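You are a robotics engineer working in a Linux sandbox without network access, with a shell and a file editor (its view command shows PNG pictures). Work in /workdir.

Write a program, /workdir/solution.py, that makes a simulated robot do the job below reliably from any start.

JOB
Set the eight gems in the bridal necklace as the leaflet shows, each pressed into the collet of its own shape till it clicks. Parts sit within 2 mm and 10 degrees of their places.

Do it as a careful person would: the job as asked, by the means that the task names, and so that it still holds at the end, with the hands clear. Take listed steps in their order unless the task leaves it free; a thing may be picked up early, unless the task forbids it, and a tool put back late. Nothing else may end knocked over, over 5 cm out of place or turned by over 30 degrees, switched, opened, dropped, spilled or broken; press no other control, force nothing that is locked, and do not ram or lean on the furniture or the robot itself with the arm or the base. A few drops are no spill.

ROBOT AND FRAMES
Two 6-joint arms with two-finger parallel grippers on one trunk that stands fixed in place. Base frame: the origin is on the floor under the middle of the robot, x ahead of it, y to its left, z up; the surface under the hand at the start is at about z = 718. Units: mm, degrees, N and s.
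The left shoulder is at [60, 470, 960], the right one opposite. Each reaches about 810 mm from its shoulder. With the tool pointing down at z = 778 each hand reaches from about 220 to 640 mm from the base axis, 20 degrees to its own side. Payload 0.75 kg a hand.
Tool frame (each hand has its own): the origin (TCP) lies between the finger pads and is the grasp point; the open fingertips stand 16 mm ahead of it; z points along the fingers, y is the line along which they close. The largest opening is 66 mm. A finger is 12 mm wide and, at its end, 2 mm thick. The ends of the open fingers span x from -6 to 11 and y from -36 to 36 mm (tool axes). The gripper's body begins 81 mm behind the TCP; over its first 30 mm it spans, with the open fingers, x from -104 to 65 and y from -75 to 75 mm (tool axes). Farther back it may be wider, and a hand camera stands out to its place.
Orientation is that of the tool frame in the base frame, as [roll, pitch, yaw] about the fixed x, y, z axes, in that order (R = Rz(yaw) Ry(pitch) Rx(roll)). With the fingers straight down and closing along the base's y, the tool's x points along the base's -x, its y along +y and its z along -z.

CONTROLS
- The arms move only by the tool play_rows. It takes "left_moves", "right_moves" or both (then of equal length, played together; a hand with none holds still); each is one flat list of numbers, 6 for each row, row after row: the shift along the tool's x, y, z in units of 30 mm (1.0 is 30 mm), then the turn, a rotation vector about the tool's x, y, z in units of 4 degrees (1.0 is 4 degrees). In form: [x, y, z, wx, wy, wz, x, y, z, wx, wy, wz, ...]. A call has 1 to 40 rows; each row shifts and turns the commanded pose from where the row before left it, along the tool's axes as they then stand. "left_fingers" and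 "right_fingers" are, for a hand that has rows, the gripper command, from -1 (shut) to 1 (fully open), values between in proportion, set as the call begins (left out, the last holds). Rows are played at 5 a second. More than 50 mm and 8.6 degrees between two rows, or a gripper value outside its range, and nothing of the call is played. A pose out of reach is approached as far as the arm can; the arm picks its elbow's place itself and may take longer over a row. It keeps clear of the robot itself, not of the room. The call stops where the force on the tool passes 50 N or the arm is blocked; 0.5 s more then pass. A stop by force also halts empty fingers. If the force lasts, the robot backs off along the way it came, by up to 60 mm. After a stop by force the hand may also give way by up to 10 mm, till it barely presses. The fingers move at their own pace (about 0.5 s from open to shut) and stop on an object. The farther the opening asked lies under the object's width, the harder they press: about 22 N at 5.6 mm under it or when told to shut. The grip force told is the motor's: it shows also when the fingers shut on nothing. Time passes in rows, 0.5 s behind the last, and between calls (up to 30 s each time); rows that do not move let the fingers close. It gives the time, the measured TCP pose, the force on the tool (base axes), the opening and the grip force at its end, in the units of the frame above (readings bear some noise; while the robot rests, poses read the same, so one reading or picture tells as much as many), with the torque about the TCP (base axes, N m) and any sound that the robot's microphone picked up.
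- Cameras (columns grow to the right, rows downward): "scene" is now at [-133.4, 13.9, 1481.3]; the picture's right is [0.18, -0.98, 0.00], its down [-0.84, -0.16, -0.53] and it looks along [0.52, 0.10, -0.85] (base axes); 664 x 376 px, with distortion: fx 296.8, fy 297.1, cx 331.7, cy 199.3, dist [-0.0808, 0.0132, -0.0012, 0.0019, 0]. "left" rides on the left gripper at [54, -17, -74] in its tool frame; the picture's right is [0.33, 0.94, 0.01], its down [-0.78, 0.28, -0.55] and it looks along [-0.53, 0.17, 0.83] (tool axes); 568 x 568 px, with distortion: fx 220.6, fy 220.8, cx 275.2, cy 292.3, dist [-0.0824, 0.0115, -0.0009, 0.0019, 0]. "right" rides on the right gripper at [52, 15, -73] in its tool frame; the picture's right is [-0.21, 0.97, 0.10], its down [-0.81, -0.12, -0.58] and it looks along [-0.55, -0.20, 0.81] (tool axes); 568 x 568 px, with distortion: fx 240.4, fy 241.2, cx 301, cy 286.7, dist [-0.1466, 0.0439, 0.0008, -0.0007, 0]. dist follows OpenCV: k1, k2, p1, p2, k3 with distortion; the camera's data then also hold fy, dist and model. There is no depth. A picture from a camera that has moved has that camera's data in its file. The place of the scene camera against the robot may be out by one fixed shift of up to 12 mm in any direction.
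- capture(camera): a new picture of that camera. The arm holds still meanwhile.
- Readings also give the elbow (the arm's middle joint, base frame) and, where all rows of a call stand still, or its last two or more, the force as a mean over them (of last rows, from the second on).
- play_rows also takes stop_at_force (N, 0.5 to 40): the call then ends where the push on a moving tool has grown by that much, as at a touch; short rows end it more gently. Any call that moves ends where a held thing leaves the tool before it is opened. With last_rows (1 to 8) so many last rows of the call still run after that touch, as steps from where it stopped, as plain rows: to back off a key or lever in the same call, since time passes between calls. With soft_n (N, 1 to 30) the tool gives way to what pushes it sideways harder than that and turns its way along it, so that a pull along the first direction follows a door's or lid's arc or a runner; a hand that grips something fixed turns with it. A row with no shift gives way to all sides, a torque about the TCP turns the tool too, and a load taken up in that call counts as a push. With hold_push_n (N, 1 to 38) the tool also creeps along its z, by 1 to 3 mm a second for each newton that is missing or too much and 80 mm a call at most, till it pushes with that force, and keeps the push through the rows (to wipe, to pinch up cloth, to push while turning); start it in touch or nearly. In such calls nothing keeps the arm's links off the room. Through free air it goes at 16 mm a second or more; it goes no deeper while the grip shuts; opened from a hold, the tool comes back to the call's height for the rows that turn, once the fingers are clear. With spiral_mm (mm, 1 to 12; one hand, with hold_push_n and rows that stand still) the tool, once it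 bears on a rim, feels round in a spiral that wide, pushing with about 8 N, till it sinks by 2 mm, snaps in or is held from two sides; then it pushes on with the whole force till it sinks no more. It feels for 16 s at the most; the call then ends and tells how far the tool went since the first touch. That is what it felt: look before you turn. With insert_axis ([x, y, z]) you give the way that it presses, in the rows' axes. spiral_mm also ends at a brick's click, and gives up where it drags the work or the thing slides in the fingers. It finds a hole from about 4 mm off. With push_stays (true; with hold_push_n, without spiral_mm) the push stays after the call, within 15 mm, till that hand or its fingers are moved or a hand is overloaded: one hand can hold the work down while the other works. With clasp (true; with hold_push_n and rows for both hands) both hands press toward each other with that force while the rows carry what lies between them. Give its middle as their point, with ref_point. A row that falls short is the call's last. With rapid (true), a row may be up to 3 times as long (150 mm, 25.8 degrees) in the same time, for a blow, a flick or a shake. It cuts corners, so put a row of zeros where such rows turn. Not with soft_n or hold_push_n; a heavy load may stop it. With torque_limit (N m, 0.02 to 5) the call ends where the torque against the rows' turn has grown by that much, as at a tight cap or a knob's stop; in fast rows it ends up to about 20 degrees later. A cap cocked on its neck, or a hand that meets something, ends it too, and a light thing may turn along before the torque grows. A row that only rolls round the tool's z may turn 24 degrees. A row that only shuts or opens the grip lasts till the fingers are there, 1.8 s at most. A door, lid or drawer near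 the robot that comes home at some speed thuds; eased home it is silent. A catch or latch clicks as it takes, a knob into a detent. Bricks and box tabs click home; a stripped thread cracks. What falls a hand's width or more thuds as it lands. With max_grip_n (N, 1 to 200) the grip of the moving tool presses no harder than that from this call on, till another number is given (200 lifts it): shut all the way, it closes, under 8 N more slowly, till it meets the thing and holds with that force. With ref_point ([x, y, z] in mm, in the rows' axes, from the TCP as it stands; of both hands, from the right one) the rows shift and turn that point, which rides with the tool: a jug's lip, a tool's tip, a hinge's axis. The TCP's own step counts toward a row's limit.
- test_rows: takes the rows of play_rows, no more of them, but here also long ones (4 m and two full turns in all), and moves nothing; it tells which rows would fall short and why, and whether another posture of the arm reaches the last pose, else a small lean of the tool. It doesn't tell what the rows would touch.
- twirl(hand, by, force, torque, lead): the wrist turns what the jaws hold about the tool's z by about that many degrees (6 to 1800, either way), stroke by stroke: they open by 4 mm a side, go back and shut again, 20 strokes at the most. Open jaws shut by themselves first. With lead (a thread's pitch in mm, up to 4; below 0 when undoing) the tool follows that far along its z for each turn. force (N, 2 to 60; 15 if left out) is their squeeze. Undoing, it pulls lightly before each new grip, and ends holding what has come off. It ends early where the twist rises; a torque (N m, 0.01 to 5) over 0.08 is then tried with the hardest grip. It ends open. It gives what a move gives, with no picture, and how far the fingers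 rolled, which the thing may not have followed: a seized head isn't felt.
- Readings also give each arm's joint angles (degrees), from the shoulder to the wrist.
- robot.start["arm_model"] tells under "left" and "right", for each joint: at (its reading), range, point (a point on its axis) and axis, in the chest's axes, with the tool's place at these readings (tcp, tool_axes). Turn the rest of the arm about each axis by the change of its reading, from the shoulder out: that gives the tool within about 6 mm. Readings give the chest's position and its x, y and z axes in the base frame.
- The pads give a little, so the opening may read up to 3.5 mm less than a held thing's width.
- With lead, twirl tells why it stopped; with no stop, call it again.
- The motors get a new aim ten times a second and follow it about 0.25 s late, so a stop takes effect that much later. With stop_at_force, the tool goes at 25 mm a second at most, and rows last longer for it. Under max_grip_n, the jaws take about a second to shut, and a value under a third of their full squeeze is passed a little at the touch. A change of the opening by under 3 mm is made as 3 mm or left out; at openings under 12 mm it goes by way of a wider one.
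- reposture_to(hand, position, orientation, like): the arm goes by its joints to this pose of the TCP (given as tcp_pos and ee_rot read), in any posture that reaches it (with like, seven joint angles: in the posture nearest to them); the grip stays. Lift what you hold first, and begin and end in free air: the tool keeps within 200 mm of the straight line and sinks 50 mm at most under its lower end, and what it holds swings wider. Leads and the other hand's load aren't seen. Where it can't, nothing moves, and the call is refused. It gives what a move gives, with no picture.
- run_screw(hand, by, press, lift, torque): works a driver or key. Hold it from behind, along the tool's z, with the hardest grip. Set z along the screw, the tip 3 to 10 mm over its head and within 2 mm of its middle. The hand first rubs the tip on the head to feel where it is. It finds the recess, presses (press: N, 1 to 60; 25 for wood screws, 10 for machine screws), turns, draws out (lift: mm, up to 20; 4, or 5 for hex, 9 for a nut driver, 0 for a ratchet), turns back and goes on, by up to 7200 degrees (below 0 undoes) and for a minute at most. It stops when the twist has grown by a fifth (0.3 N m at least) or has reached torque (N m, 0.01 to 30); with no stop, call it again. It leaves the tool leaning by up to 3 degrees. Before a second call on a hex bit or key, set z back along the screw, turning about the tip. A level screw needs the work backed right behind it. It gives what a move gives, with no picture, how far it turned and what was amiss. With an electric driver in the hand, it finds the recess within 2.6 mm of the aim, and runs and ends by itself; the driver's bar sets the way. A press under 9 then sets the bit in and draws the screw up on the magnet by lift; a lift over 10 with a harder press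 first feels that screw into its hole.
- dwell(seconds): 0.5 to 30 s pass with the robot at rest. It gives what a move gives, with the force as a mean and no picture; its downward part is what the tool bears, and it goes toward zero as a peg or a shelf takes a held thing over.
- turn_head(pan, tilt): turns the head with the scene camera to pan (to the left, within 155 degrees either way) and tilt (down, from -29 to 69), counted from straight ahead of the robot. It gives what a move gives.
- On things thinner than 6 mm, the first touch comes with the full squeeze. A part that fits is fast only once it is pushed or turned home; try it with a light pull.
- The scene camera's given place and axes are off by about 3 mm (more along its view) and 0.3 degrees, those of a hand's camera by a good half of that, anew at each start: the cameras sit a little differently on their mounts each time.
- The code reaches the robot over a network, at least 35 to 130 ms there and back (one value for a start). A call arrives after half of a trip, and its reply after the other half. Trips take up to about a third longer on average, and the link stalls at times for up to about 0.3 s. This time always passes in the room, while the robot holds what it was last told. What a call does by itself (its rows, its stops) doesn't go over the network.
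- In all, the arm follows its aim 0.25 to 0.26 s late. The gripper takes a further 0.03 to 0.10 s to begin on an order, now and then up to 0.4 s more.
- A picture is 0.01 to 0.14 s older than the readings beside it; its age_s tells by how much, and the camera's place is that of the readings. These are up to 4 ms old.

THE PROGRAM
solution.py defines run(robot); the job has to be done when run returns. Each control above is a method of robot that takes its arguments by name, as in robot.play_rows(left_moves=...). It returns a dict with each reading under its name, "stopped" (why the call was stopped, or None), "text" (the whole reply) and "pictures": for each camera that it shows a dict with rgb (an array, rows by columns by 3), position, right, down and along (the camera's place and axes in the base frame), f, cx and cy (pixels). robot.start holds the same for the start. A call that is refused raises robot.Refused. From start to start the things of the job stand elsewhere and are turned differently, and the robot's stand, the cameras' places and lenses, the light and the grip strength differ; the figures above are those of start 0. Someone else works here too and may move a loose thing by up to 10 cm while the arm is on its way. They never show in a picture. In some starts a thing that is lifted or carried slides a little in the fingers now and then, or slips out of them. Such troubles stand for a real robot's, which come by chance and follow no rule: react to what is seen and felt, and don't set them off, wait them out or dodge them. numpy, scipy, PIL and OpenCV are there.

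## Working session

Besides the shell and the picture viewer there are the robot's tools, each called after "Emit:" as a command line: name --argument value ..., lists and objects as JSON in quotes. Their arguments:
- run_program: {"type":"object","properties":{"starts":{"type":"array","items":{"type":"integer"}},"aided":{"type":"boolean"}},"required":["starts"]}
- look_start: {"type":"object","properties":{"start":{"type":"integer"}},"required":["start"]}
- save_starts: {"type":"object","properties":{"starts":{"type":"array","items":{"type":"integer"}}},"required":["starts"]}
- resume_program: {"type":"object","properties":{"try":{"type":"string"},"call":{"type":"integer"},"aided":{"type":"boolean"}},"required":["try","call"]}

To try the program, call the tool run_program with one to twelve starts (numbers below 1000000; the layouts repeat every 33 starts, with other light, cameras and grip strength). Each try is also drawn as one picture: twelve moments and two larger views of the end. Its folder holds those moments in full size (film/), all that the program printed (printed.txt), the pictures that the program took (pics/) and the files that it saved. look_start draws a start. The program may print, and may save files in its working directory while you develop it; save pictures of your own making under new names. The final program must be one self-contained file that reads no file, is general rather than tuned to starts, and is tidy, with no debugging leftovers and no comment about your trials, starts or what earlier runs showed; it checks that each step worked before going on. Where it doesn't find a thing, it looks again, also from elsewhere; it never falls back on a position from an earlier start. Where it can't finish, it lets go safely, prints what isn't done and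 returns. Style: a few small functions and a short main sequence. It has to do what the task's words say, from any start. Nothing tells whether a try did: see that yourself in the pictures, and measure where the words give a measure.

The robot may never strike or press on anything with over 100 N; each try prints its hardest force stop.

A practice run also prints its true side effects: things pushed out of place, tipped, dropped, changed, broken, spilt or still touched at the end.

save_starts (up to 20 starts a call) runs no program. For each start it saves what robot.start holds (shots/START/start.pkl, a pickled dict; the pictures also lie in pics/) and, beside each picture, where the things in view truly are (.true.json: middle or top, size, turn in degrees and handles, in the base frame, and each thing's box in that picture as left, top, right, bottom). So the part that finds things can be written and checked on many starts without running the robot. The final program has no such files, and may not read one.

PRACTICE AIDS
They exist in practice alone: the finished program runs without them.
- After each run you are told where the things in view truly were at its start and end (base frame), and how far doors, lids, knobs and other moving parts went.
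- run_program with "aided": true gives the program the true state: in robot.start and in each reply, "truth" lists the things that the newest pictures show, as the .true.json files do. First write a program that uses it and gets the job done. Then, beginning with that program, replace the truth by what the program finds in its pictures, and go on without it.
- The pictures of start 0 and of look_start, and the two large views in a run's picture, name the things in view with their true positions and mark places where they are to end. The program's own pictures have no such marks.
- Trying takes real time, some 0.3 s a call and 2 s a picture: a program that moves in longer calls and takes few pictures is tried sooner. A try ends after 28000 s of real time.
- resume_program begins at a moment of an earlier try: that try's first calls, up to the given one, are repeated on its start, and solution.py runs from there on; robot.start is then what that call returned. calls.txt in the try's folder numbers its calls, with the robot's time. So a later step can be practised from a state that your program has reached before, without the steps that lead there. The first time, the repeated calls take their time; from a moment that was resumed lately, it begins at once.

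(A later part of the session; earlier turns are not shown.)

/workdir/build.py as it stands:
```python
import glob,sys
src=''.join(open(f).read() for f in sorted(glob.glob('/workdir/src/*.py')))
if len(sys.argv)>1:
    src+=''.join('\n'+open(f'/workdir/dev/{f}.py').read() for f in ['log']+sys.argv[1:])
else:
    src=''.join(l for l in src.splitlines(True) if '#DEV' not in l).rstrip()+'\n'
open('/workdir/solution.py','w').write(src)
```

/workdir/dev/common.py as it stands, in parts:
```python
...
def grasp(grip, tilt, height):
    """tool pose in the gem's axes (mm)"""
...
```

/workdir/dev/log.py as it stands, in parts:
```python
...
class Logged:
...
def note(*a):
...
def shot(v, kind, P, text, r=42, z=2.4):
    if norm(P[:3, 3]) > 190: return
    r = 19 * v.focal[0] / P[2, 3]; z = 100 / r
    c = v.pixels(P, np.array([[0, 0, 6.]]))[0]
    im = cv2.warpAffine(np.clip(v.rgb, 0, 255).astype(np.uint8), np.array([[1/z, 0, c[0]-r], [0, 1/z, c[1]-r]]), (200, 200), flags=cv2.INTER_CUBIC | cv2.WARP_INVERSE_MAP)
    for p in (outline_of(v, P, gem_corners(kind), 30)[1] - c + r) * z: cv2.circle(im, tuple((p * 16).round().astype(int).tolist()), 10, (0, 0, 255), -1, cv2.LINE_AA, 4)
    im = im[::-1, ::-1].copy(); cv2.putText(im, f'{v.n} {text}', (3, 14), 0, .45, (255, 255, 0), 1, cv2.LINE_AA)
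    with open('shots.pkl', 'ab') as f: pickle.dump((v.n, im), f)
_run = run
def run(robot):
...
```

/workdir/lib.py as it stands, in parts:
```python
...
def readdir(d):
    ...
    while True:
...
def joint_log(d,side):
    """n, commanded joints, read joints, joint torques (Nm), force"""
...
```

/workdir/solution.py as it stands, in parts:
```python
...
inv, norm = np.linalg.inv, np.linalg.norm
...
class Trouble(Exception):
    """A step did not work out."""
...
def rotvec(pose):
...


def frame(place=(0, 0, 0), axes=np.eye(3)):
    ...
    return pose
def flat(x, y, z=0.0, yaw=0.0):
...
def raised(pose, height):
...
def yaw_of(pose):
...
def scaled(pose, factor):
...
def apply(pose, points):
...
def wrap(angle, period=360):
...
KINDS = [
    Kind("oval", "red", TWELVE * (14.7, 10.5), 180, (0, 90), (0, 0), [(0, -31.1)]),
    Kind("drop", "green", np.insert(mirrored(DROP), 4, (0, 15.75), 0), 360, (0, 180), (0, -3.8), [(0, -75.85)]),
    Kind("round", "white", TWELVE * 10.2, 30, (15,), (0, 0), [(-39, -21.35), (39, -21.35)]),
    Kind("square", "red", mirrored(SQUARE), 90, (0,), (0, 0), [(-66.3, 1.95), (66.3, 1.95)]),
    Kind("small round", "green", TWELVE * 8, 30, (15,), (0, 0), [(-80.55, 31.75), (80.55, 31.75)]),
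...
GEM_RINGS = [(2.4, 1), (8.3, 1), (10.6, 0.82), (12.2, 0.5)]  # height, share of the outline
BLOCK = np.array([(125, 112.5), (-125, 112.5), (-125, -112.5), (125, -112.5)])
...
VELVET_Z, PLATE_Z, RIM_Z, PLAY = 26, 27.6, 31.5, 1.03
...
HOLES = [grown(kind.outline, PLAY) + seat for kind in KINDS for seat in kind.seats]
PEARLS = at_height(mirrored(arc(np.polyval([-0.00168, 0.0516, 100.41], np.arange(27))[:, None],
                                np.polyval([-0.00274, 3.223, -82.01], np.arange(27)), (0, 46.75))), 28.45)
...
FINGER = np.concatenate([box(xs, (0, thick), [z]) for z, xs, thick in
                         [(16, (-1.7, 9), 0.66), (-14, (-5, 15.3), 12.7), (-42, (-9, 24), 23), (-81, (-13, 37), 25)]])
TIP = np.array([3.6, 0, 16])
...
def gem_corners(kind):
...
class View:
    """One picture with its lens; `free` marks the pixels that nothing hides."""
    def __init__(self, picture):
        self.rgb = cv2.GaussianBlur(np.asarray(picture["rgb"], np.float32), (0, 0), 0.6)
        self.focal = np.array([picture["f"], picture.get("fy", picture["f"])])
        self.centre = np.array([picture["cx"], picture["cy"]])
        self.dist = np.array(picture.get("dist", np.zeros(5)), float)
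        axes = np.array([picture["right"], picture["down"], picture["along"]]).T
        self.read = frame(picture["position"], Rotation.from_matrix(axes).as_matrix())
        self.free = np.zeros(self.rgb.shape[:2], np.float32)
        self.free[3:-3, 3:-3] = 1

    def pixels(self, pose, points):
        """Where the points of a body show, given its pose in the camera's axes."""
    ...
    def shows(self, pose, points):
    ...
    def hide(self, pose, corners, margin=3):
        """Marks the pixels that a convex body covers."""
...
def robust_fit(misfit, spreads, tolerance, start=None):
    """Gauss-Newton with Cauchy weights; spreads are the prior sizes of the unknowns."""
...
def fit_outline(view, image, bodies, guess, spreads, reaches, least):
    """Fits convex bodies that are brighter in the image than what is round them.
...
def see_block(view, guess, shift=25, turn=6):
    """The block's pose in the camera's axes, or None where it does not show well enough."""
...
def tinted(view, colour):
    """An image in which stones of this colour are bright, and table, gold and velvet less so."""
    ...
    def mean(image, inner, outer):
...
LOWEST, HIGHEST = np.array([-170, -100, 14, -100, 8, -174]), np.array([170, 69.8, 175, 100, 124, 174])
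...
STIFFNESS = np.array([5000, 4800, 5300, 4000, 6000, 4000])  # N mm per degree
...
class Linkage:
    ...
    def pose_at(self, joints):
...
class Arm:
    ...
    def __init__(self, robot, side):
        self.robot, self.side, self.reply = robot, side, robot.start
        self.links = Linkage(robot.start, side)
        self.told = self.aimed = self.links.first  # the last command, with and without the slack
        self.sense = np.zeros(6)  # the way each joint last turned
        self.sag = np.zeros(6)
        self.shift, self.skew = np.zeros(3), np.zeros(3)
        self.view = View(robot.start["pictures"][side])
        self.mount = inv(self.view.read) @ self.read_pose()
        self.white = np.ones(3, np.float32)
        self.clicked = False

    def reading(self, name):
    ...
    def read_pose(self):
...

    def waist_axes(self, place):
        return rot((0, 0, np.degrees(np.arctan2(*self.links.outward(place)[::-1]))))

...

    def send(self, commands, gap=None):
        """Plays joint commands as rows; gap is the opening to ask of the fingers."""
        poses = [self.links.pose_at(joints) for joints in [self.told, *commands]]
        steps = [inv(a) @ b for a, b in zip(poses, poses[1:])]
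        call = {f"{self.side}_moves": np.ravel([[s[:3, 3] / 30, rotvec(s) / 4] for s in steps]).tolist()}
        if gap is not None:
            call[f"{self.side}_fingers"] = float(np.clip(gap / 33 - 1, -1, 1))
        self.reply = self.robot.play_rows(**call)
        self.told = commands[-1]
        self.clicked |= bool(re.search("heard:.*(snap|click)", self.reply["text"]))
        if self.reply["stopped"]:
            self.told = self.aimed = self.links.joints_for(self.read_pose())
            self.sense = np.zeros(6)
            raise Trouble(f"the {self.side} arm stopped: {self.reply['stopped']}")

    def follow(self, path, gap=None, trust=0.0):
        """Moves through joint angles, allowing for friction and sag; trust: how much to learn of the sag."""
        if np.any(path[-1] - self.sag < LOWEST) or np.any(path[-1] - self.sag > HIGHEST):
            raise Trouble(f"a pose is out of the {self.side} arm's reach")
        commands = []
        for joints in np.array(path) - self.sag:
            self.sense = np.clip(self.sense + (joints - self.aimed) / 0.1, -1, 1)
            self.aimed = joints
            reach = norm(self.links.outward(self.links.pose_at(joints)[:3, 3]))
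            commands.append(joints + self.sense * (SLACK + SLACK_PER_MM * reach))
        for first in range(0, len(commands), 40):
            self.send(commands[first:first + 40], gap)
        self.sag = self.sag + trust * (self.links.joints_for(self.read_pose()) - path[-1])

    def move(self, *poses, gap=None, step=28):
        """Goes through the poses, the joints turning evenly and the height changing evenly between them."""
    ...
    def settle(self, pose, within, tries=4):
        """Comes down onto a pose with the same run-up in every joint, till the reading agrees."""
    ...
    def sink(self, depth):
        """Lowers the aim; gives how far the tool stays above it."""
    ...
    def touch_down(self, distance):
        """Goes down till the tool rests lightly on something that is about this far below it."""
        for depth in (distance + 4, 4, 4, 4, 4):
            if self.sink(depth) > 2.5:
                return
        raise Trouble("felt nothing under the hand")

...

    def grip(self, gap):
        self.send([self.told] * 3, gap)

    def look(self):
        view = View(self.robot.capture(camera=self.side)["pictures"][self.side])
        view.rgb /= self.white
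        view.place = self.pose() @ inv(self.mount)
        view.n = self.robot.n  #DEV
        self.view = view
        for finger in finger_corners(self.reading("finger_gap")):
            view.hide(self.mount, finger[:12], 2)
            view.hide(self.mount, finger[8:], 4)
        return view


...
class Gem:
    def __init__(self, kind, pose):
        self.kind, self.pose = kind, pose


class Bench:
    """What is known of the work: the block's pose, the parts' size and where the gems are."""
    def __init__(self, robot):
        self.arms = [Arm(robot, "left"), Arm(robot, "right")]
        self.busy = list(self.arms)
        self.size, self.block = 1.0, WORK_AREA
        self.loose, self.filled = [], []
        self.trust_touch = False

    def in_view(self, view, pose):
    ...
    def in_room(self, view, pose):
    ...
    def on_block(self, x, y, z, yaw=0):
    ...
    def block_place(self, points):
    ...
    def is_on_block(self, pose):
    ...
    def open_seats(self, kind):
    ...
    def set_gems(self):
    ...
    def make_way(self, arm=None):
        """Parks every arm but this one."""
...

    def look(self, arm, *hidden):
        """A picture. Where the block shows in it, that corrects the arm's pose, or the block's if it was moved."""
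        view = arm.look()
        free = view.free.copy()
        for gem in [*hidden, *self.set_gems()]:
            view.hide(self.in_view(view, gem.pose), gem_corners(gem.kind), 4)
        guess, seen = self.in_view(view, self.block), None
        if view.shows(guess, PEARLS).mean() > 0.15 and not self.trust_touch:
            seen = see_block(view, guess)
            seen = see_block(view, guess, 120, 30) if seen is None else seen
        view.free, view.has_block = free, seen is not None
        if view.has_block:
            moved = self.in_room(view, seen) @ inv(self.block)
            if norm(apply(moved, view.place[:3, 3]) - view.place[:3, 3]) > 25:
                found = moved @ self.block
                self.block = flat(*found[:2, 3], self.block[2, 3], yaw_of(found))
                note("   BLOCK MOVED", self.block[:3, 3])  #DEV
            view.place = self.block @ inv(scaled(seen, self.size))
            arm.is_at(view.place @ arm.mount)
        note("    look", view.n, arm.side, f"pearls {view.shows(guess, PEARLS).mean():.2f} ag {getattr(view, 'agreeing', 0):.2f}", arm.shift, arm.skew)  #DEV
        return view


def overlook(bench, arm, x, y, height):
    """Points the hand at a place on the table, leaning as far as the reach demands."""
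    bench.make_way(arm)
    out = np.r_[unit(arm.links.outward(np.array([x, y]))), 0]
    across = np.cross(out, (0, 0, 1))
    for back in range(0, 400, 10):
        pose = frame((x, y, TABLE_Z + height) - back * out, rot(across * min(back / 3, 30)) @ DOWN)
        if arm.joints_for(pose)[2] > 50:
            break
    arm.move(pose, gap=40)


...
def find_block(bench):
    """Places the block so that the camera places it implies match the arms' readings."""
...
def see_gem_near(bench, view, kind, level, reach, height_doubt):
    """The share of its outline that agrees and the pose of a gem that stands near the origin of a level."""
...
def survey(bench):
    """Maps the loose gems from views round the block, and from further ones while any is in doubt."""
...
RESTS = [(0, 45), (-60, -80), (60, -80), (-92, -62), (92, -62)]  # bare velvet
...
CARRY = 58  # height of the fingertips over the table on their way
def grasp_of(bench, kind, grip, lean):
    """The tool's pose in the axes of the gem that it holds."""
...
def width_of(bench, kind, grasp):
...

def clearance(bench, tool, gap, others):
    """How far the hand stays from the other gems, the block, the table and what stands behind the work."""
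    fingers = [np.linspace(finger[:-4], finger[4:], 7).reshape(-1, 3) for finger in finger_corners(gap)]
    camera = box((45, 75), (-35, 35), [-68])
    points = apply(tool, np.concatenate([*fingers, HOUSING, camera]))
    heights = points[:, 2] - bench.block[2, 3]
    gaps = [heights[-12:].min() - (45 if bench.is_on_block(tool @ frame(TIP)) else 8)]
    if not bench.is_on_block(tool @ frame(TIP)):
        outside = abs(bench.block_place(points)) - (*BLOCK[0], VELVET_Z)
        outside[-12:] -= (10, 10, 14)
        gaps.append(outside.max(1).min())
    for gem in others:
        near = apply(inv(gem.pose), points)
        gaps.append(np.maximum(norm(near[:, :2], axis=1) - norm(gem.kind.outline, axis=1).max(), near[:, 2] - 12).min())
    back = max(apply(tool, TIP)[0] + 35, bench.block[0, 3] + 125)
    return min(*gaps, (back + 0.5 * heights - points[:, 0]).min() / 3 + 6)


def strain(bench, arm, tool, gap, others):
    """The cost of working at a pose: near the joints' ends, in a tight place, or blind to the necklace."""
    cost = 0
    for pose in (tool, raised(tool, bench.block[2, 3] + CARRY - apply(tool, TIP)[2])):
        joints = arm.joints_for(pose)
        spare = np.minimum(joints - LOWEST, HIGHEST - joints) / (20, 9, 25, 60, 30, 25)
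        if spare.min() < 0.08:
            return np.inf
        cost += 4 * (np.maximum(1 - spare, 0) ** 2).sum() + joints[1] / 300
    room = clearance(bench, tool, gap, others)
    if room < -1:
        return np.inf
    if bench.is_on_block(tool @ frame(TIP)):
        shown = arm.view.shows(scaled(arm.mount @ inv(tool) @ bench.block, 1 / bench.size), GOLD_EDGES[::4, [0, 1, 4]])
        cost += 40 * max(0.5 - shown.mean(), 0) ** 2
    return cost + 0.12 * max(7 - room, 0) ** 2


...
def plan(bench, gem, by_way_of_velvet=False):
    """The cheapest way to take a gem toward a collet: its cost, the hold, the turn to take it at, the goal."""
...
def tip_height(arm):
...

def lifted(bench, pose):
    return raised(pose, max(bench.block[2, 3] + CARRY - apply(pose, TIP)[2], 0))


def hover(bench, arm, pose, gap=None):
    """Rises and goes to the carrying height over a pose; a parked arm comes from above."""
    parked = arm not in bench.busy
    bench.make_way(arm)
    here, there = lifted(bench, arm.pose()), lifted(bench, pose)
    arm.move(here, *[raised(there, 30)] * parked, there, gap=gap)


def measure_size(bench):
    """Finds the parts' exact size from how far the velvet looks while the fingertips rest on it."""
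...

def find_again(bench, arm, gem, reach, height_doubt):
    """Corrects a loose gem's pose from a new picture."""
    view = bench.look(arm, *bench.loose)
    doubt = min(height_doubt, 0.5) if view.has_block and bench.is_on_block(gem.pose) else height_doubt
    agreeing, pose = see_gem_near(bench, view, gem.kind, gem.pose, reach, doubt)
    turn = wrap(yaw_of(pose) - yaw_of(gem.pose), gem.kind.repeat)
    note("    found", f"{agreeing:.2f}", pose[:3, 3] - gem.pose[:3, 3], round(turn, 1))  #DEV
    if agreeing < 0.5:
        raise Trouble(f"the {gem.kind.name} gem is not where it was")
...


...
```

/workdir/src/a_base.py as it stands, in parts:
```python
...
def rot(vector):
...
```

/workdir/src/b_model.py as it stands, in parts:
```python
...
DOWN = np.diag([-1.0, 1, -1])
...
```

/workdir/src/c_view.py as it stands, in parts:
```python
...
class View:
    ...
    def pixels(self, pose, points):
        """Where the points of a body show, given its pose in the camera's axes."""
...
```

```bash
cd /workdir && export OMP_NUM_THREADS=1 && cat > ed.py <<'E'
def edit(name,*pairs):
    import glob
    f=glob.glob(f'/workdir/src/{name}*')[0];s=open(f).read()
    for a,b in zip(pairs[::2],pairs[1::2]):
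        if isinstance(a,tuple):
            i=s.index(a[0]);j=s.index(a[1],i+1) if a[1] else len(s);s=s[:i]+b+s[j:]
        else:
            assert s.count(a)==1,(s.count(a),a);s=s.replace(a,b)
    open(f,'w').write(s)
E
python - <<'E'
from ed import edit
edit('f_',"        self.shift, self.skew = np.zeros(3), np.zeros(3)\n","        self.base, self.offsets, self.sightings = np.eye(4), np.zeros(6), []\n",
("    def waist_axes","    def send"),'''    def joints(self):
        return self.links.joints_for(self.read_pose())

    def pose(self):
        return self.base @ self.links.pose_at(self.joints() + self.offsets)

    def joints_for(self, pose):
        return self.links.joints_for(inv(self.base) @ pose) - self.offsets

    def is_at(self, pose):
        """Takes note of where the tool truly is, and learns by how much each joint's reading is off."""
        def misfit(x):
            errors = [inv(seen) @ flat(*x[6:]) @ self.links.pose_at(joints + x[:6]) for joints, seen in self.sightings]
            return np.ravel([[error[:3, 3], 4 * rotvec(error)] for error in errors])

        joints = self.joints()
        self.sightings = [old for old in self.sightings if norm(old[0] - joints) > 10] + [(joints, pose)]
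        self.offsets = robust_fit(misfit, [4] * 6 + [8, 8, 8, 0.5], 1.5, [*self.offsets, 0, 0, 0, 0])[:6]
        self.base = pose @ inv(self.links.pose_at(joints + self.offsets))

''',
"self.told = self.aimed = self.links.joints_for(self.read_pose())","self.told = self.aimed = self.joints()",
"            self.sense = np.zeros(6)\n            raise","            self.sense = self.sag = np.zeros(6)\n            raise",
"trust * (self.links.joints_for(self.read_pose()) - path[-1])","trust * (self.joints() - path[-1])",
("        for depth in (distance + 4","    def grip"),'''        for depth in (distance + 3, 2, 2, 2, 2, 2):
            if self.sink(depth) > 2.4:
                return
        raise Trouble("felt nothing under the hand")

    def press(self, most):
        """Winds up the joints' springs to press straight down, harder till it clicks; then relaxes."""
        heights = [self.links.pose_at(self.joints() + step)[2, 3] for step in 0.01 * np.eye(7, 6)]
        per_newton = np.degrees(heights[6] - np.array(heights[:6])) / 0.01 / STIFFNESS
        start, force = self.told, 0
        while not self.clicked and self.reading("force")[2] < most - 2 and force < 1.5 * most:
            force += min(7, most - self.reading("force")[2])
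            self.send(np.linspace(self.told, np.minimum(start + force * per_newton, HIGHEST), 3)[[1, 2, 2]])
            note("    push", round(force), self.reading("force"), self.pose()[:3, 3], self.clicked)  #DEV
        self.send(np.linspace(self.told, start, 5)[1:])

    def holds(self):
        return self.reading("finger_gap") > 8 and self.reading("finger_force") > 5

''',
'''        view = View(self.robot.capture(camera=self.side)["pictures"][self.side])
''','''        view = View(self.listen(self.robot.capture(camera=self.side))["pictures"][self.side])
''',
"self.reply = self.robot.play_rows(**call)","self.reply = self.listen(self.robot.play_rows(**call))",
'''        self.clicked |= bool(re.search("heard:.*(snap|click)", self.reply["text"]))
''','',
"    def send(",'''    def listen(self, reply):
        self.clicked |= bool(re.search("heard:.*(snap|click)", reply["text"]))
        return reply

    def send(''')
edit('g_',("    def look(self, arm","def overlook"),'''    def look(self, arm):
        """A picture. Where the block shows in it, that corrects the arm's pose, or the block's if it was moved."""
        view = arm.look()
        free = view.free.copy()
        for gem in self.loose + self.set_gems():
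            view.hide(self.in_view(view, gem.pose), gem_corners(gem.kind), 4)
        guess = self.in_view(view, self.block)
        before = arm.pose()  #DEV
        for shift, turn in [(25, 6), (120, 30)] * int(view.shows(guess, PEARLS).mean() > 0.15):
            seen = see_block(view, guess, shift, turn)
            if seen is not None and norm(rotvec(inv(guess) @ seen)[:2]) < 2 + 10 / (1 + len(arm.sightings)) ** 2:
                self.block_seen(arm, view, seen)
                break
        view.free = free
        note("    look", view.n, arm.side, f"pearls {view.shows(guess, PEARLS).mean():.2f} ag {getattr(view, 'agreeing', 0):.2f}", view.has_block, (arm.pose() - before)[:3, 3].round(1), rotvec(arm.pose() @ inv(before)).round(1))  #DEV
        return view

    def block_seen(self, arm, view, seen):
        found = self.in_room(view, seen)
        if norm(found[:2, 3] - self.block[:2, 3]) > 15 and len(arm.sightings) > 2:
            self.block = flat(*found[:2, 3], self.block[2, 3], yaw_of(found))
            note("   BLOCK MOVED", self.block[:3, 3])  #DEV
        view.place, view.has_block = self.block @ inv(scaled(seen, self.size)), True
        arm.is_at(view.place @ arm.mount)


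''',"        self.trust_touch = False\n","",
'''        self.kind, self.pose = kind, pose
''','''        self.kind, self.pose = kind, pose
        self.grasp = None  # the tool's pose in the gem's axes
''')
edit('c_',"        self.free[3:-3, 3:-3] = 1\n","        self.free[3:-3, 3:-3] = 1\n        self.place, self.has_block = self.read, False\n")
edit('h_',("    cost = 0\n    for pose in","    room = "),'''    cost, pressing = 0, np.array([0, 4, 0, 0, 0, 0]) * bench.is_on_block(tool @ frame(TIP))
    for joints in (arm.joints_for(tool) + pressing, arm.joints_for(lifted(bench, tool))):
        spare = np.minimum(joints - LOWEST, HIGHEST - joints) / (20, 12, 36, 60, 30, 25)
        if spare.min() < 0.08:
            return np.inf
        cost += 4 * (np.maximum(1 - spare, 0) ** 2).sum() + joints[1] / 300
''',"def clearance",'''def lifted(bench, pose):
    return raised(pose, max(bench.block[2, 3] + CARRY - apply(pose, TIP)[2], 0))


def clearance''')
edit('i_',("def lifted","def hover"),"",
("def find_again",None),'''def find_again(bench, view, gem, reach, height_doubt):
    """Corrects a loose gem's pose from a picture, or strikes it off the map if it is gone."""
    agreeing, pose = see_gem_near(bench, view, gem.kind, gem.pose, reach, 0.3 if view.has_block else height_doubt)
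    turn = wrap(yaw_of(pose) - yaw_of(gem.pose), gem.kind.repeat)
    note("    found", view.n, f"{agreeing:.2f}", pose[:3, 3] - gem.pose[:3, 3], round(turn, 1))  #DEV
    if agreeing < 0.5:
        bench.loose.remove(gem)
        raise Trouble(f"the {gem.kind.name} gem is not where it was")
    gem.pose = flat(*pose[:2, 3], gem.pose[2, 3], yaw_of(gem.pose) + turn)


def approach(bench, gem):
    """Brings an open hand over a gem; gives the arm and where its hold takes the gem."""
    for _ in range(3):
        cost, hold, turn, goal = plan(bench, gem, bench.block_place(gem.pose[:3, 3])[2] > VELVET_Z + 1)
        if cost == np.inf:
            raise Trouble(f"there is no way to take the {gem.kind.name} gem")
        note("  plan", gem.kind.name, round(cost, 1), hold.arm.side, hold.grip, hold.lean, turn, goal.place)  #DEV
        gem.pose = before = gem.pose @ flat(0, 0, 0, turn)
        gem.grasp = grasp_of(bench, gem.kind, hold.grip, hold.lean)
        hover(bench, hold.arm, gem.pose @ gem.grasp, width_of(bench, gem.kind, gem.grasp) + 10)
        find_again(bench, bench.look(hold.arm), gem, 24, 2)
        change = inv(before) @ gem.pose
        if norm(change[:3, 3]) < 10 and abs(yaw_of(change)) < 10:
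            break
    return hold.arm, goal


def see_held(bench, arm, gem, doubt=1.0):
    """Looks at the gem between the fingers and corrects its pose and its grasp."""
    if not arm.holds():
        raise Trouble(f"the {gem.kind.name} gem has slipped out")
    gem.pose = arm.pose() @ inv(gem.grasp)
    view = bench.look(arm)
    guess = scaled(arm.mount @ inv(gem.grasp), 1 / bench.size)
    pose, agreeing = fit_outline(view, tinted(view, gem.kind.colour), [gem_corners(gem.kind)], guess,
                                 (doubt, doubt, 0.1, 0.3, 0.3, 4 * doubt), (6, 4, 3, 2, 2), 0.25)
    d = inv(guess) @ pose  #DEV
    note("    held", view.n, f"{agreeing:.2f}", d[:2, 3], rotvec(d).round(1)[2], arm.reading("finger_gap"))  #DEV
    shot(view, gem.kind, pose, f"h{agreeing:.2f}")  #DEV
    gem.pose = bench.in_room(view, pose)
    gem.grasp = inv(gem.pose) @ arm.pose()


def let_go(arm):
    arm.grip(arm.reading("finger_gap") + 8)
    arm.move(raised(arm.pose(), 6), raised(arm.pose(), 18), step=8)


def pick(bench, arm, gem):
    """Takes the gem that the hand hovers over. On the table, a light touch tells the height."""
    arm.move(raised(gem.pose @ gem.grasp, 16), step=15)
    find_again(bench, bench.look(arm), gem, 10, 2)
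    if not bench.is_on_block(gem.pose):
        arm.settle(raised(gem.pose @ gem.grasp, 10), 2, tries=2)
        arm.touch_down(tip_height(arm) - gem.pose[2, 3])
        error = gem.pose[2, 3] - tip_height(arm)
        note("    touch", round(error, 1), arm.view.has_block, arm.reading("force"))  #DEV
        if abs(error) > 7:
            raise Trouble("the fingers did not come down beside the gem")
        arm.base = raised(arm.base, error)
        find_again(bench, arm.look(), gem, 6, 0.3)
    arm.settle(gem.pose @ gem.grasp, 0.9)
    arm.grip(0)
    width = width_of(bench, gem.kind, gem.grasp)
    note("    grip", round(arm.reading("finger_gap") - width, 1), arm.reading("finger_force"))  #DEV
    if abs(arm.reading("finger_gap") + 1.3 - width) > 3:
        let_go(arm)
        raise Trouble(f"the fingers did not shut on the {gem.kind.name} gem")
    gem.grasp = inv(gem.pose) @ arm.pose()
    see_held(bench, arm, gem, 3)


def lower(bench, arm, gem, place, depth):
    """Lowers the held gem onto a place that lies this deep in a hollow."""
    for height, within in ((6, 1.5), (2, 0.6)):
        see_held(bench, arm, gem)
        arm.settle(raised(place @ gem.grasp, depth + height), within)
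    arm.sink(depth + 3.5)
    see_held(bench, arm, gem)
    d = inv(place) @ gem.pose  #DEV
    note("   down", arm.robot.n, d[:3, 3], rotvec(d).round(1), arm.reading("force"), arm.clicked)  #DEV


def put_down(bench, arm, gem, place):
    hover(bench, arm, place @ gem.grasp)
    lower(bench, arm, gem, place, 0)
    let_go(arm)
    gem.pose = place


def put_aside(bench, arm, gem):
    """Sets the held gem down on the velvet, wherever that is easiest."""
    others = [other for other in bench.loose + bench.set_gems() if other is not gem]
    places = [bench.on_block(*rest, VELVET_Z, yaw) for rest in RESTS for yaw in range(0, 360, 15)]
    put_down(bench, arm, gem, min(places, key=lambda place: strain(bench, arm, place @ gem.grasp, 35, others)))


def press_home(bench, arm, gem):
    """Presses on the gem's table with the shut fingertips."""
    arm.grip(0)
    bench.look(arm)
    tips = apply(arm.pose(), FINGER[:4])
    lowest = np.average(tips, 0, np.exp(2 * (tips[:, 2].min() - tips[:, 2])))
    top = apply(gem.pose, np.multiply((*gem.kind.waist, GEM_RINGS[-1][0]), bench.size))
    arm.settle(raised(frame(top - lowest) @ arm.pose(), 2), 1)
    arm.touch_down(2)
    note("    top", round(tip_height(arm) - top[2], 1))  #DEV
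    arm.press(37)


def seat_gem(bench, arm, gem, place):
    """Puts the held gem into its collet and presses it till it clicks."""
    depth, arm.clicked = (RIM_Z - PLATE_Z) * bench.size, False
    hover(bench, arm, place @ gem.grasp)
    for _ in range(4):
        lower(bench, arm, gem, place, depth)
        if arm.clicked or gem.pose[2, 3] < place[2, 3] + depth - 1.4:
            break
    else:
        raise Trouble(f"the {gem.kind.name} gem does not go into its collet")
    let_go(arm)
    gem.pose = raised(place, 1)
    if not arm.clicked:
        press_home(bench, arm, gem)
    if not arm.clicked:
        raise Trouble(f"the {gem.kind.name} gem did not click")


def move_gem(bench, kind):
    """Takes a gem of this kind to a collet, or to the velvet for another hold."""
    if len(bench.loose) + len(bench.filled) < len(HOLES):
        survey(bench)
    gems = [gem for gem in bench.loose if gem.kind is kind]
    if not gems:
        raise Trouble(f"no {kind.name} gem is to be seen")
    gem = max(gems, key=lambda gem: gem.pose[2, 3])
    arm, goal = approach(bench, gem)
    try:
        pick(bench, arm, gem)
        if goal.seat is None:
            return put_down(bench, arm, gem, bench.on_block(*goal.place))
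        seat_gem(bench, arm, gem, bench.on_block(*goal.place) @ flat(0, 0, 0, 15 * (kind.repeat == 30 and goal.seat[0] > 0)))
    finally:
        if arm.holds():
            put_aside(bench, arm, gem)
    bench.loose.remove(gem)
    bench.filled.append(goal.seat)
    note("SET", kind.name, arm.robot.n, arm.reply["time"])  #DEV


def run(robot):
    robot = Logged(robot)  #DEV
    bench = Bench(robot)
    find_block(bench)
    survey(bench)
    measure_size(bench)
    for kind in KINDS:
        for _ in range(3 * len(kind.seats) + 1):
            try:
                if bench.open_seats(kind):
                    move_gem(bench, kind)
            except Trouble as trouble:
                note("TROUBLE", robot.n, str(trouble)[:150])  #DEV
    bench.make_way()
    print("set", len(bench.filled))
''')
s=open('dev/log.py').read().replace("pickle.dump((v.n, im), f)","pickle.dump((v.n, im), f)\n    with open('fits.pkl', 'ab') as f: pickle.dump((v.n, kind.name, P, text, v.mount, v.white), f)")
open('dev/log.py','w').write(s)
edit('f_',"view.n = self.robot.n  #DEV","view.n, view.mount, view.white = self.robot.n, self.mount, self.white  #DEV")
E
python build.py none; python -c "import ast;ast.parse(open('solution.py').read())"
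```

```text
(no output)
```

Emit:
run_program --starts '[99,104,116,121]' --aided true

```text
start 99: the program ran to its end; ended at 57 s after 34 calls; force stops 0; side effects: necklace block is still touched; picture: runs/016_start99/film.png
truly, at the start (base frame, mm): oval gem middle [507.0, 188.0, 724.0], turned 64.0 degrees; drop gem middle [441.0, -264.0, 724.0], turned 7.0 degrees; round gem middle [440.0, 281.0, 724.0], turned -122.0 degrees; round gem middle [580.0, 188.0, 724.0], turned 172.0 degrees; square gem middle [513.0, -144.0, 724.0], turned -154.0 degrees; square gem middle [590.0, 116.0, 724.0], turned 71.0 degrees; small round gem middle [381.0, -196.0, 724.0], turned -145.0 degrees; small round gem middle [264.0, -181.0, 724.0], turned -171.0 degrees; necklace setting block middle [427.0, 39.0, 733.0], turned -93.0 degrees; leaflet middle [773.0, -60.0, 860.0], turned -101.0 degrees; scrap tray middle [494.0, 484.0, 733.0], turned -43.0 degrees
truly, at the end (base frame, mm): oval gem middle [507.0, 188.0, 724.0], turned 64.0 degrees; drop gem middle [441.0, -264.0, 724.0], turned 7.0 degrees; round gem middle [440.0, 281.0, 724.0], turned -122.0 degrees; square gem middle [513.0, -144.0, 724.0], turned -154.0 degrees; square gem middle [590.0, 116.0, 724.0], turned 71.0 degrees; small round gem middle [381.0, -196.0, 724.0], turned -145.0 degrees; small round gem middle [264.0, -181.0, 724.0], turned -171.0 degrees; necklace setting block middle [427.0, 39.0, 733.0], turned -93.0 degrees; scrap tray middle [494.0, 484.0, 733.0], turned -43.0 degrees; leaflet middle [773.0, -60.0, 860.0], turned -101.0 degrees
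EXC Trouble('could not measure the necklace')

start 104: the program ran to its end; ended at 416 s after 245 calls; force stops 0; side effects: necklace stone is still touched; picture: runs/016_start104/film.png
truly, at the start (base frame, mm): oval gem middle [340.0, 236.0, 732.0], turned 173.0 degrees; drop gem middle [526.0, 90.0, 732.0], turned -141.0 degrees; round gem middle [470.0, -229.0, 732.0], turned 82.0 degrees; round gem middle [478.0, 117.0, 732.0], turned -78.0 degrees; square gem middle [552.0, -70.0, 732.0], turned -26.0 degrees; square gem middle [383.0, -254.0, 732.0], turned -107.0 degrees; small round gem middle [322.0, -276.0, 732.0], turned 95.0 degrees; small round gem middle [254.0, 30.0, 732.0], turned 26.0 degrees; necklace setting block middle [394.0, -62.0, 741.0], turned -87.0 degrees; leaflet middle [727.0, -80.0, 865.0], turned -90.0 degrees
truly, at the end (base frame, mm): oval gem middle [366.0, -64.0, 758.0], turned -86.0 degrees; drop gem middle [336.0, 47.0, 756.0], turned -101.0 degrees; round gem middle [470.0, -229.0, 732.0], turned 82.0 degrees; round gem middle [478.0, 117.0, 732.0], turned -78.0 degrees; square gem middle [393.0, 1.0, 758.0], turned 4.0 degrees; square gem middle [402.0, -125.0, 758.0], turned 2.0 degrees; small round gem middle [322.0, -276.0, 732.0], turned 95.0 degrees; small round gem middle [254.0, 30.0, 732.0], turned 26.0 degrees; necklace setting block middle [396.0, -62.0, 741.0], turned -86.0 degrees; leaflet middle [727.0, -80.0, 865.0], turned -90.0 degrees; scrap tray middle [474.0, 441.0, 739.0], turned -56.0 degrees; knurled dome nut middle [300.0, 658.0, 791.0], turned -94.0 degrees; minute hand middle [320.0, 657.0, 781.0], turned -94.0 degrees; hour hand middle [312.0, 658.0, 772.0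], turned -94.0 degrees; knurled ring nut middle [300.0, 658.0, 763.0], turned -94.0 degrees; stained dial middle [300.0, 658.0, 764.0], turned -94.0 degrees
EXC Refused('row 1 steps farther than a row can; nothing moved')

start 116: the program ran to its end; ended at 311 s after 184 calls; force stops 0; side effects: none; picture: runs/016_start116/film.png
truly, at the start (base frame, mm): oval gem middle [320.0, 179.0, 719.0], turned -119.0 degrees; drop gem middle [436.0, -329.0, 719.0], turned 4.0 degrees; round gem middle [306.0, 270.0, 719.0], turned 159.0 degrees; round gem middle [197.0, 163.0, 719.0], turned -126.0 degrees; square gem middle [399.0, -296.0, 719.0], turned -97.0 degrees; square gem middle [189.0, 292.0, 719.0], turned 152.0 degrees; small round gem middle [594.0, -132.0, 719.0], turned 119.0 degrees; small round gem middle [491.0, -211.0, 719.0], turned -152.0 degrees; necklace setting block middle [423.0, 25.0, 729.0], turned -57.0 degrees; leaflet middle [755.0, 131.0, 836.0], turned -56.0 degrees; scrap tray middle [243.0, 492.0, 728.0], turned -100.0 degrees
truly, at the end (base frame, mm): oval gem middle [400.0, 11.0, 747.0], turned 122.0 degrees; drop gem middle [363.0, -13.0, 747.0], turned -57.0 degrees; round gem middle [387.0, 48.0, 747.0], turned -56.0 degrees; round gem middle [197.0, 163.0, 719.0], turned -126.0 degrees; square gem middle [399.0, -296.0, 719.0], turned -97.0 degrees; necklace setting block middle [425.0, 27.0, 729.0], turned -57.0 degrees; scrap tray middle [243.0, 492.0, 728.0], turned -100.0 degrees
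EXC Refused('row 3 steps farther than a row can; nothing moved')

start 121: the program ran to its end; ended at 419 s after 258 calls; force stops 0; side effects: necklace stone is still touched; picture: runs/016_start121/film.png
truly, at the start (base frame, mm): oval gem middle [358.0, 110.0, 728.0], turned -14.0 degrees; drop gem middle [459.0, 136.0, 728.0], turned -80.0 degrees; round gem middle [428.0, 80.0, 728.0], turned 173.0 degrees; round gem middle [307.0, -372.0, 728.0], turned 97.0 degrees; square gem middle [414.0, -289.0, 728.0], turned -121.0 degrees; square gem middle [458.0, -279.0, 728.0], turned -42.0 degrees; small round gem middle [481.0, 86.0, 728.0], turned 89.0 degrees; necklace setting block middle [394.0, -94.0, 738.0], turned -104.0 degrees; leaflet middle [718.0, -277.0, 863.0], turned -105.0 degrees
truly, at the end (base frame, mm): oval gem middle [363.0, -90.0, 758.0], turned -101.0 degrees; drop gem middle [317.0, -79.0, 758.0], turned -104.0 degrees; round gem middle [383.0, -52.0, 759.0], turned 135.0 degrees; round gem middle [364.0, -132.0, 758.0], turned -90.0 degrees; square gem middle [414.0, -289.0, 728.0], turned -121.0 degrees; square gem middle [458.0, -279.0, 728.0], turned -42.0 degrees; small round gem middle [481.0, 86.0, 728.0], turned 89.0 degrees; necklace setting block middle [395.0, -97.0, 738.0], turned -103.0 degrees; leaflet middle [718.0, -277.0, 863.0], turned -105.0 degrees; scrap tray middle [546.0, 364.0, 735.0], turned -144.0 degrees
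EXC Refused('row 1 steps farther than a row can; nothing moved')
```

```bash
cd /workdir; cat > br.sh <<'E'
# brief: br.sh RUN pattern
grep -E "$2" runs/*$1/o.txt | grep -v -e 'File "' -e '^    [a-z_.]*(' | cut -c1-${3:-110} | tr -s ' ' | sed 's/\[ /[/g' | tr '\n' ';' ; echo
E
chmod +x br.sh; grep -A6 'look 29' runs/016_start99/o.txt | tr -s ' '| head -5; for r in 104 116 121; do echo == $r; ./br.sh 016_start$r 'TROUBLE|SET| down |top |MOVED'; grep 'File' runs/016_start$r/o.txt | awk '{print $NF}' | tr '\n' ' '; done
```

```text
== 104
 down 60 [-0.43 0.04 0.7 ] [-0.3 0. -0.2] [-1.8 3.2 6.6] False; top 0.3;SET oval 73 120.4; down 111 [-20.14 2.06 20.72] [-1.1 1.6 1.6] [1. -2.5 3.2] False;TROUBLE 113 a pose is out of the left arm's reach;TROUBLE 117 a pose is out of the left arm's reach;TROUBLE 117 a pose is out of the left arm's reach;TROUBLE 117 a pose is out of the left arm's reach;TROUBLE 119 a pose is out of the left arm's reach;TROUBLE 119 a pose is out of the left arm's reach;TROUBLE 119 a pose is out of the left arm's reach;TROUBLE 119 a pose is out of the left arm's reach;TROUBLE 119 a pose is out of the left arm's reach;TROUBLE 119 a pose is out of the left arm's reach;TROUBLE 119 a pose is out of the left arm's reach; down 143 [0.04 -0.44 1.44] [-0. -0. 0.3] [-0.1 -1.6 10.6] False; top 0.4;SET square 152 263.1;TROUBLE 154 the square gem is not where it was; down 233 [-0.04 0.34 1.32] [-0. 0.2 -0. ] [-6.3 -10.2 10.3] False; top 0.4;SET square 244 415.9;
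run run move_gem survey overlook make_way move follow send call call _answer == 116
 down 90 [0.72 0.19 1.47] [0.3 -0.1 -1.8] [-2.9 5. 8.4] False; top 1.2;SET oval 101 168.3; down 126 [-0.12 -2.3 3.24] [0.3 0.1 -3.9] [-3.4 -6.3 9.4] False; down 133 [-0.43 -2.76 2.13] [0.1 0.2 -1.1] [-0.2 -1.4 9.3] False; top 2.1;SET drop 144 243.3; down 166 [-0.49 0.1 1.9 ] [0.1 0.1 -0.2] [-1.5 3.5 7. ] False; top 1.3;SET round 178 301.3;TROUBLE 179 the left arm stopped: stopped in row 32 (left hand): the arm was blocked (arm near the robot's bod;
run run move_gem pick settle follow send call call _answer == 121
 down 53 [-0.09 0.09 1.74] [0.1 0.1 0.3] [-5.6 -10.8 7.4] False; top 0.8;SET oval 63 100.7; down 89 [0.21 0.49 11.91] [0.2 -0. -0.2] [0.9 -3.3 4.1] False; down 101 [0.44 -0.06 10.23] [0.1 -0.1 0.2] [1. -0.3 2.8] False; down 113 [1.14 0.1 10.58] [0.2 -0.4 -0.1] [1.3 -3.5 3.3] False; down 125 [0.57 0.18 9.59] [-0.1 -0.1 -0.1] [0.5 -0.7 2.5] False; down 135 [-0.56 -0.69 0.62] [-0.2 -0. 1.5] [-2.5 4. 6.7] False;TROUBLE 137 the drop gem does not go into its collet; down 153 [-0.85 -0.94 2.08] [0.3 0.1 -0.5] [-1.4 0.4 8.2] False; top 0.7;SET drop 164 265.3; down 189 [-0.21 -0.54 1.16] [-0.2 0. -0.5] [-2. -2.5 11.2] False; top 0.4;SET round 197 317.0; down 223 [0.31 0.52 3.22] [0. 0.1 0.3] [-5.4 10.3 7.7] False; down 234 [0.13 0.39 3.27] [0.2 -0.2 0.5] [-5.4 9.2 7.7] False; down 246 [0.21 0.54 3.22] [0.5 -0.1 0.7] [0.1 0.6 6.7] False; down 257 [-0.41 0.69 6.8 ] [0.4 -0.2 0.2] [-2.4 4.2 10.5] False;
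move_gem seat_gem run run move_gem put_aside put_down hover move follow send call call _answer 
```

```bash
cd /workdir && grep -B3 '^size' runs/016_start99/o.txt | tr -s ' '; sed -n '/SET oval/,/TROUBLE 113/p' runs/016_start104/o.txt | grep -E 'plan|settle|look' | tr -s ' ' | cut -c1-80| tr '\n' ';' | cut -c1-1500; echo; sed -n '/SET oval/,/down 101/p' runs/016_start121/o.txt | grep -E 'plan|settle|look' | tr -s ' ' | cut -c1-80| tr '\n' ';'| cut -c1-1100; echo; grep -B1 'TROUBLE 179' runs/016_start116/o.txt; export OMP_NUM_THREADS=1; python - <<'E'
from lib import *
for d,s,a,b in (('016_start121','left',76,86),('016_start104','left',86,98)):
    for i,c,q,t,F in joint_log(d,s):
        if a<=i<=b: print(i,q.round(),(c-q).round(1),F)
L=readdir('016_start116');print(L[179][2]['stopped'],L[179][2]['left_joint angles'],L[178][2]['left_joint angles'],L[179][2]['left_tcp_pos'])
E
```

```text
 gem round [450. 279. 718.] -72 [2.31 0.6 4. 0. ]
 look 31 left pearls 0.26 ag 0.59 False [0. 0. 0.] [-0. 0. 0.]
 look 34 left pearls 0.24 ag 0.60 False [0. 0. 0.] [0. 0. 0.]
size left 0.9665309200243359 0.9424913072990158 [-4.8 6.3 16.8]
 plan drop 6.2 left 0 28 0 (0, -75.85, 27.6, 0); look 75 left pearls 0.39 ag 0.81 True [ -8.2 -4.2 -10.1] [-1.1 1.1 -0.2]; look 77 left pearls 0.30 ag 0.77 True [ 2.1 -0.5 3.3] [-0.6 -0.6 -0.6]; settle [ 2.08 -1.71 2.68]; settle [ 0.07 -1.31 -0.37]; settle [ 0.03 -1.18 -0.47]; settle [-0.28 1.4 -0.82]; settle [-1.23 0.1 0.88]; settle [ 0.95 -0.01 0.01]; look 90 left pearls 0.20 ag 0.00 False [0. 0. 0.] [-0. -0. 0.]; look 93 left pearls 0.83 ag 0.78 True [ 8.6 1.6 -5.4] [ 1.4 -0.5 0.6]; settle [13.13 5.34 12.7 ]; settle [10.75 7.59 12.54]; settle [ 9.4 9.04 14.88]; settle [ 7.59 12.54 13.68]; look 98 left pearls 0.85 ag 0.74 True [-0.4 -0.3 0.1] [0. 0.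 0.]; look 100 left pearls 0.93 ag 0.85 True [-1. 0.3 -1.7] [-0. 0. -0.1]; settle [ 4.44 14.65 5.02]; settle [ 5.59 12.83 14.42]; settle [ 5.39 15.16 14.89]; settle [ 4.9 15.87 15.18]; look 105 left pearls 0.72 ag 0.82 True [ 0.5 -0.8 0.7] [-0.1 -0.1 -0. ]; settle [ 6.75 18.87 19.4 ]; settle [ 6.93 17.35 19.1 ]; settle [ 6.64 19.96 18.51]; settle [ 6.95 18.76 19.11]; look 111 left pearls 0.70 ag 0.89 True [-0.4 -0. -0. ] [ 0.1 -0.1 0.1];

 plan drop 2.9 left 0 20 0 (0, -75.85, 27.6, 0); look 66 left pearls 0.09 ag 0.00 False [0. 0. 0.] [ 0. 0. -0.]; look 68 left pearls 0.07 ag 0.00 False [0. 0. 0.] [-0. 0. -0.]; settle [ 1.56 -1.94 1.02]; settle [ 0.35 -1.06 0.32]; settle [ 1.16 -1.14 1.5 ]; settle [ 0.47 -0.35 -0.27]; look 76 left pearls 0.02 ag 0.00 False [0. 0. 0.] [ 0. 0. -0.]; look 78 left pearls 0.74 ag 0.85 True [-3.6 1.7 0.9] [-0.2 0.3 0.1]; settle [2.82 0.21 1.04]; settle [0.81 0.01 1.28]; settle [ 0.32 -0.05 1.87]; settle [-0. -0.08 0.47]; look 83 left pearls 0.69 ag 0.82 True [ 0.2 -0. 0.1] [ 0. 0.1 -0. ]; settle [ 0.92 -0.34 5.29]; settle [0.42 0.17 4.29]; settle [ 0.23 -0.01 4.78]; settle [ 0.52 -0.41 5.76]; look 89 left pearls 0.70 ag 0.84 True [-0.2 -0. 0.2] [ 0. 0. -0.]; look 90 left pearls 0.70 ag 0.83 True [-0. -0. -0.] [-0. -0. 0.]; settle [0.09 2.22 8.07]; settle [-1.55 2.75 -0.61]; settle [ 0.27 -1.68 3.59]; settle [ 0.26 -0.27 1.19]; look 95 left pearls 0.69 ag 0.84 True [-0. 0.4 -0.3] [-0. -0. 0.]; settle [0.76 0.37 3.51]; settle [0.86 0.17 4.1 ]; settle [ 0.55 -0.14 4.4 ]; settle [-0.24 -0.11 4

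  plan round 2.8 left 15 20 330 (39, -21.35, 27.6, 300)
TROUBLE 179 the left arm stopped: stopped in row 32 (left hand): the arm was blocked (arm near the robot's body); the commanded pose is now the measured one
77 [  72.   53.   60.  -21.   58. -113.] [-0.   0.2 -0.1  0.1  0.  -0.1] [-4.9 15.6  2.1]
79 [  71.   54.   60.  -22.   56. -115.] [ 0.1  0.3  0.5  0.2 -0.3  0.1] [ 0.1 -4.   2.2]
80 [  71.   54.   59.  -21.   56. -115.] [ 0.2  0.3  0.6 -0.1 -0.5  0.1] [ 0.7 -2.3  4.3]
81 [  71.   54.   60.  -22.   56. -115.] [ 0.1  0.7  0.2  0.2 -0.1  0.1] [ 0.2 -1.2  2.9]
82 [  71.   54.   59.  -21.   56. -115.] [ 0.1  0.4  0.7  0.2 -0.7 -0. ] [ 1.  -3.7  2.9]
84 [  71.   54.   60.  -21.   56. -115.] [ 0.2  1.   0.6 -0.2 -0.9  0.3] [ 1.4 -3.2  3.7]
85 [  71.   54.   60.  -21.   56. -116.] [ 0.3  1.2  0.6 -0.4 -1.2  0.8] [-0.5  2.1  2.8]
86 [  71.   54.   60.  -21.   56. -115.] [ 0.3  1.6  0.4 -0.3 -1.3  0.9] [ 0.6 -1.1  2.5]
86 [ 38.  50.  79.   9.  25. 159.] [ 0.2  0.6 -0.6 -1.2 -0.1  1.2] [-8.7  6.3  4.9]
87 [ 38.  49.  80.   8.  25. 160.] [ 0.   0.9 -0.9 -0.4  0.   0.4] [-7.2  6.9  4. ]
88 [ 38.  50.  79.   9.  25. 159.] [ 0.2  0.7 -0.4 -1.  -0.3  0.9] [-8.9  6.5  5.1]
89 [ 38.  50.  79.   9.  25. 160.] [ 0.1  0.6 -0.2 -0.4 -0.5  0.1] [-10.5   8.5   2.9]
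91 [ 63.  54.  57. -22.  60. -16.] [ 0.1  0.4 -0.2 -0.1 -0.1 -0. ] [-7.  13.7  2.5]
92 [ 74.  60.  49. -34.  69. -89.] [ 0.3  0.9 -1.1  0.   0.6 -1. ] [-3.  13.4  2.4]
94 [ 74.  60.  49. -33.  70. -89.] [ 1.1  3.5 -4.3  2.1  1.7  3.3] [-5.8 18.9  2.1]
95 [ 73.  60.  48. -33.  71. -89.] [ 1.7  4.9 -5.7  2.4  1.5  5.8] [-4.2 18.8  2.4]
96 [ 73.  60.  48. -32.  72. -89.] [ 2.3  6.5 -7.1  2.3  1.   8. ] [-0.5  6.9  2.6]
97 [ 73.  60.  49. -32.  72. -89.] [ 2.9  8.3 -9.1  2.4  0.2 10. ] [ 2.  -4.9  2. ]
stopped in row 32 (left hand): the arm was blocked (arm near the robot's body); the commanded pose is now the measured one [70.3, 28.3, 0.0, 107.4, -15.2, 50.3, -3.7] [49.6, 46.0, 0.0, 76.1, 10.1, 51.2, 121.0] [228.3, 119.1, 786.2]
```

```bash
cd /workdir && export OMP_NUM_THREADS=1 && cat > dev/exp5.py <<'E'
def run(robot):
    robot = Logged(robot); b = Bench(robot); b.make_way(); out = []
    for arm, ys in ((b.arms[0], (120, 290)), (b.arms[1], (-120,))):
      for y in ys:
        for yaw, lean in ((0, 0), (90, 0), (-90, 0), (180, 0), (0, 25), (180, -25), (45, 0)):
            for z in (735, 790, 850):
                P = flat(340, y, z, yaw) @ frame(axes=rot((0, lean, 0)) @ DOWN)
                q = arm.joints_for(P)
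                if abs(q[5]) > 170: continue
                poses = [arm.links.pose_at(j) for j in np.linspace(arm.told, arm.joints_for(raised(P, 950 - z)), 5)] + [P] + [flat(-60 - 5 * i, 0) @ P for i in range(34)]
                steps = [inv(a) @ c for a, c in zip(poses, poses[1:])]
                r = robot.test_rows(**{arm.side + '_moves': np.ravel([[s[:3, 3] / 30, rotvec(s) / 4] for s in steps]).tolist()})
                out.append((arm.side, y, yaw, lean, z, r['text']))
    pickle.dump(out, open('probe.pkl', 'wb'))
E
python build.py exp5; python - <<'E'
from lib import *
st=pickle.load(open('shots/0/start.pkl','rb'));v=View(st['pictures']['scene'])
for px in ((150,200),(470,256),(611,272),(46,358)):
    print(least_squares(lambda x:v.pixels(inv(v.read),np.array([[*x,833.]]))[0]-px,[100,0]).x)
E
```

```text
[168.25 561.12]
[ 166.62 -257.98]
[ 182.29 -598.95]
[-232.44  601.76]
```

Emit:
run_program --starts '[116]' --aided true

```text
start 116: the program ran to its end; ended at 11 s after 65 calls; force stops 0; side effects: none; picture: runs/017_start116/film.png
truly, at the start (base frame, mm): oval gem middle [320.0, 179.0, 719.0], turned -119.0 degrees; drop gem middle [436.0, -329.0, 719.0], turned 4.0 degrees; round gem middle [306.0, 270.0, 719.0], turned 159.0 degrees; round gem middle [197.0, 163.0, 719.0], turned -126.0 degrees; square gem middle [399.0, -296.0, 719.0], turned -97.0 degrees; square gem middle [189.0, 292.0, 719.0], turned 152.0 degrees; small round gem middle [594.0, -132.0, 719.0], turned 119.0 degrees; small round gem middle [491.0, -211.0, 719.0], turned -152.0 degrees; necklace setting block middle [423.0, 25.0, 729.0], turned -57.0 degrees; leaflet middle [755.0, 131.0, 836.0], turned -56.0 degrees; scrap tray middle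 [243.0, 492.0, 728.0], turned -100.0 degrees
truly, at the end (base frame, mm): oval gem middle [320.0, 179.0, 719.0], turned -119.0 degrees; drop gem middle [436.0, -329.0, 719.0], turned 4.0 degrees; round gem middle [306.0, 270.0, 719.0], turned 159.0 degrees; round gem middle [197.0, 163.0, 719.0], turned -126.0 degrees; square gem middle [399.0, -296.0, 719.0], turned -97.0 degrees; square gem middle [189.0, 292.0, 719.0], turned 152.0 degrees; small round gem middle [594.0, -132.0, 719.0], turned 119.0 degrees; small round gem middle [491.0, -211.0, 719.0], turned -152.0 degrees; scrap tray middle [243.0, 492.0, 728.0], turned -100.0 degrees
```

```bash
cd /workdir && python - <<'E'
import pickle,re
o=pickle.load(open('runs/017_start116/probe.pkl','rb'))
print(o[0][5][:700]);
for i in range(0,len(o),3):
    print(o[i][:4],[ (lambda m: 280-5*(int(m[1])-6) if m else None)(re.search(r'rows? (\d+)',t[5])) for t in o[i:i+3]],end='; ')
E
```

```text
left hand would fall short: row 15, 16, 17, 18, 19, 20, 21, 22, 23, 24, 25, 26, 27, 28, 29, 30, 31, 32, 33, 34, 35, 36, 37, 38, 39 (row 15: the arm would meet the robot's body; short by 5.0 mm and 0.0 degrees; no clear posture reaches the last pose from here)
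('left', 120, 0, 0) [235, 190, None]; ('left', 120, 90, 0) [245, 225, None]; ('left', 120, -90, 0) [245, 225, None]; ('left', 120, 180, 0) [270, 190, None]; ('left', 120, 0, 25) [190, 185, None]; ('left', 120, 180, -25) [175, 180, 165]; ('left', 120, 45, 0) [235, 225, None]; ('left', 290, 0, 0) [235, 195, 175]; ('left', 290, 90, 0) [245, 230, 175]; ('left', 290, -90, 0) [245, 230, 175]; ('left', 290, 180, 0) [275, 195, 170]; ('left', 290, 0, 25) [190, 185, 155]; ('left', 290, 180, -25) [175, 180, 170]; ('left', 290, 45, 0) [235, 225, 175]; ('right', -120, 0, 0) [235, 190, None]; ('right', -120, 90, 0) [245, 230, None]; ('right', -120, -90, 0) [245, 230, None]; ('right', -120, 180, 0) [270, 195, None]; ('right', -120, 0, 25) [190, 185, None]; ('right', -120, 180, -25) [175, 180, 165]; ('right', -120, 45, 0) [235, 225, None]; 
```

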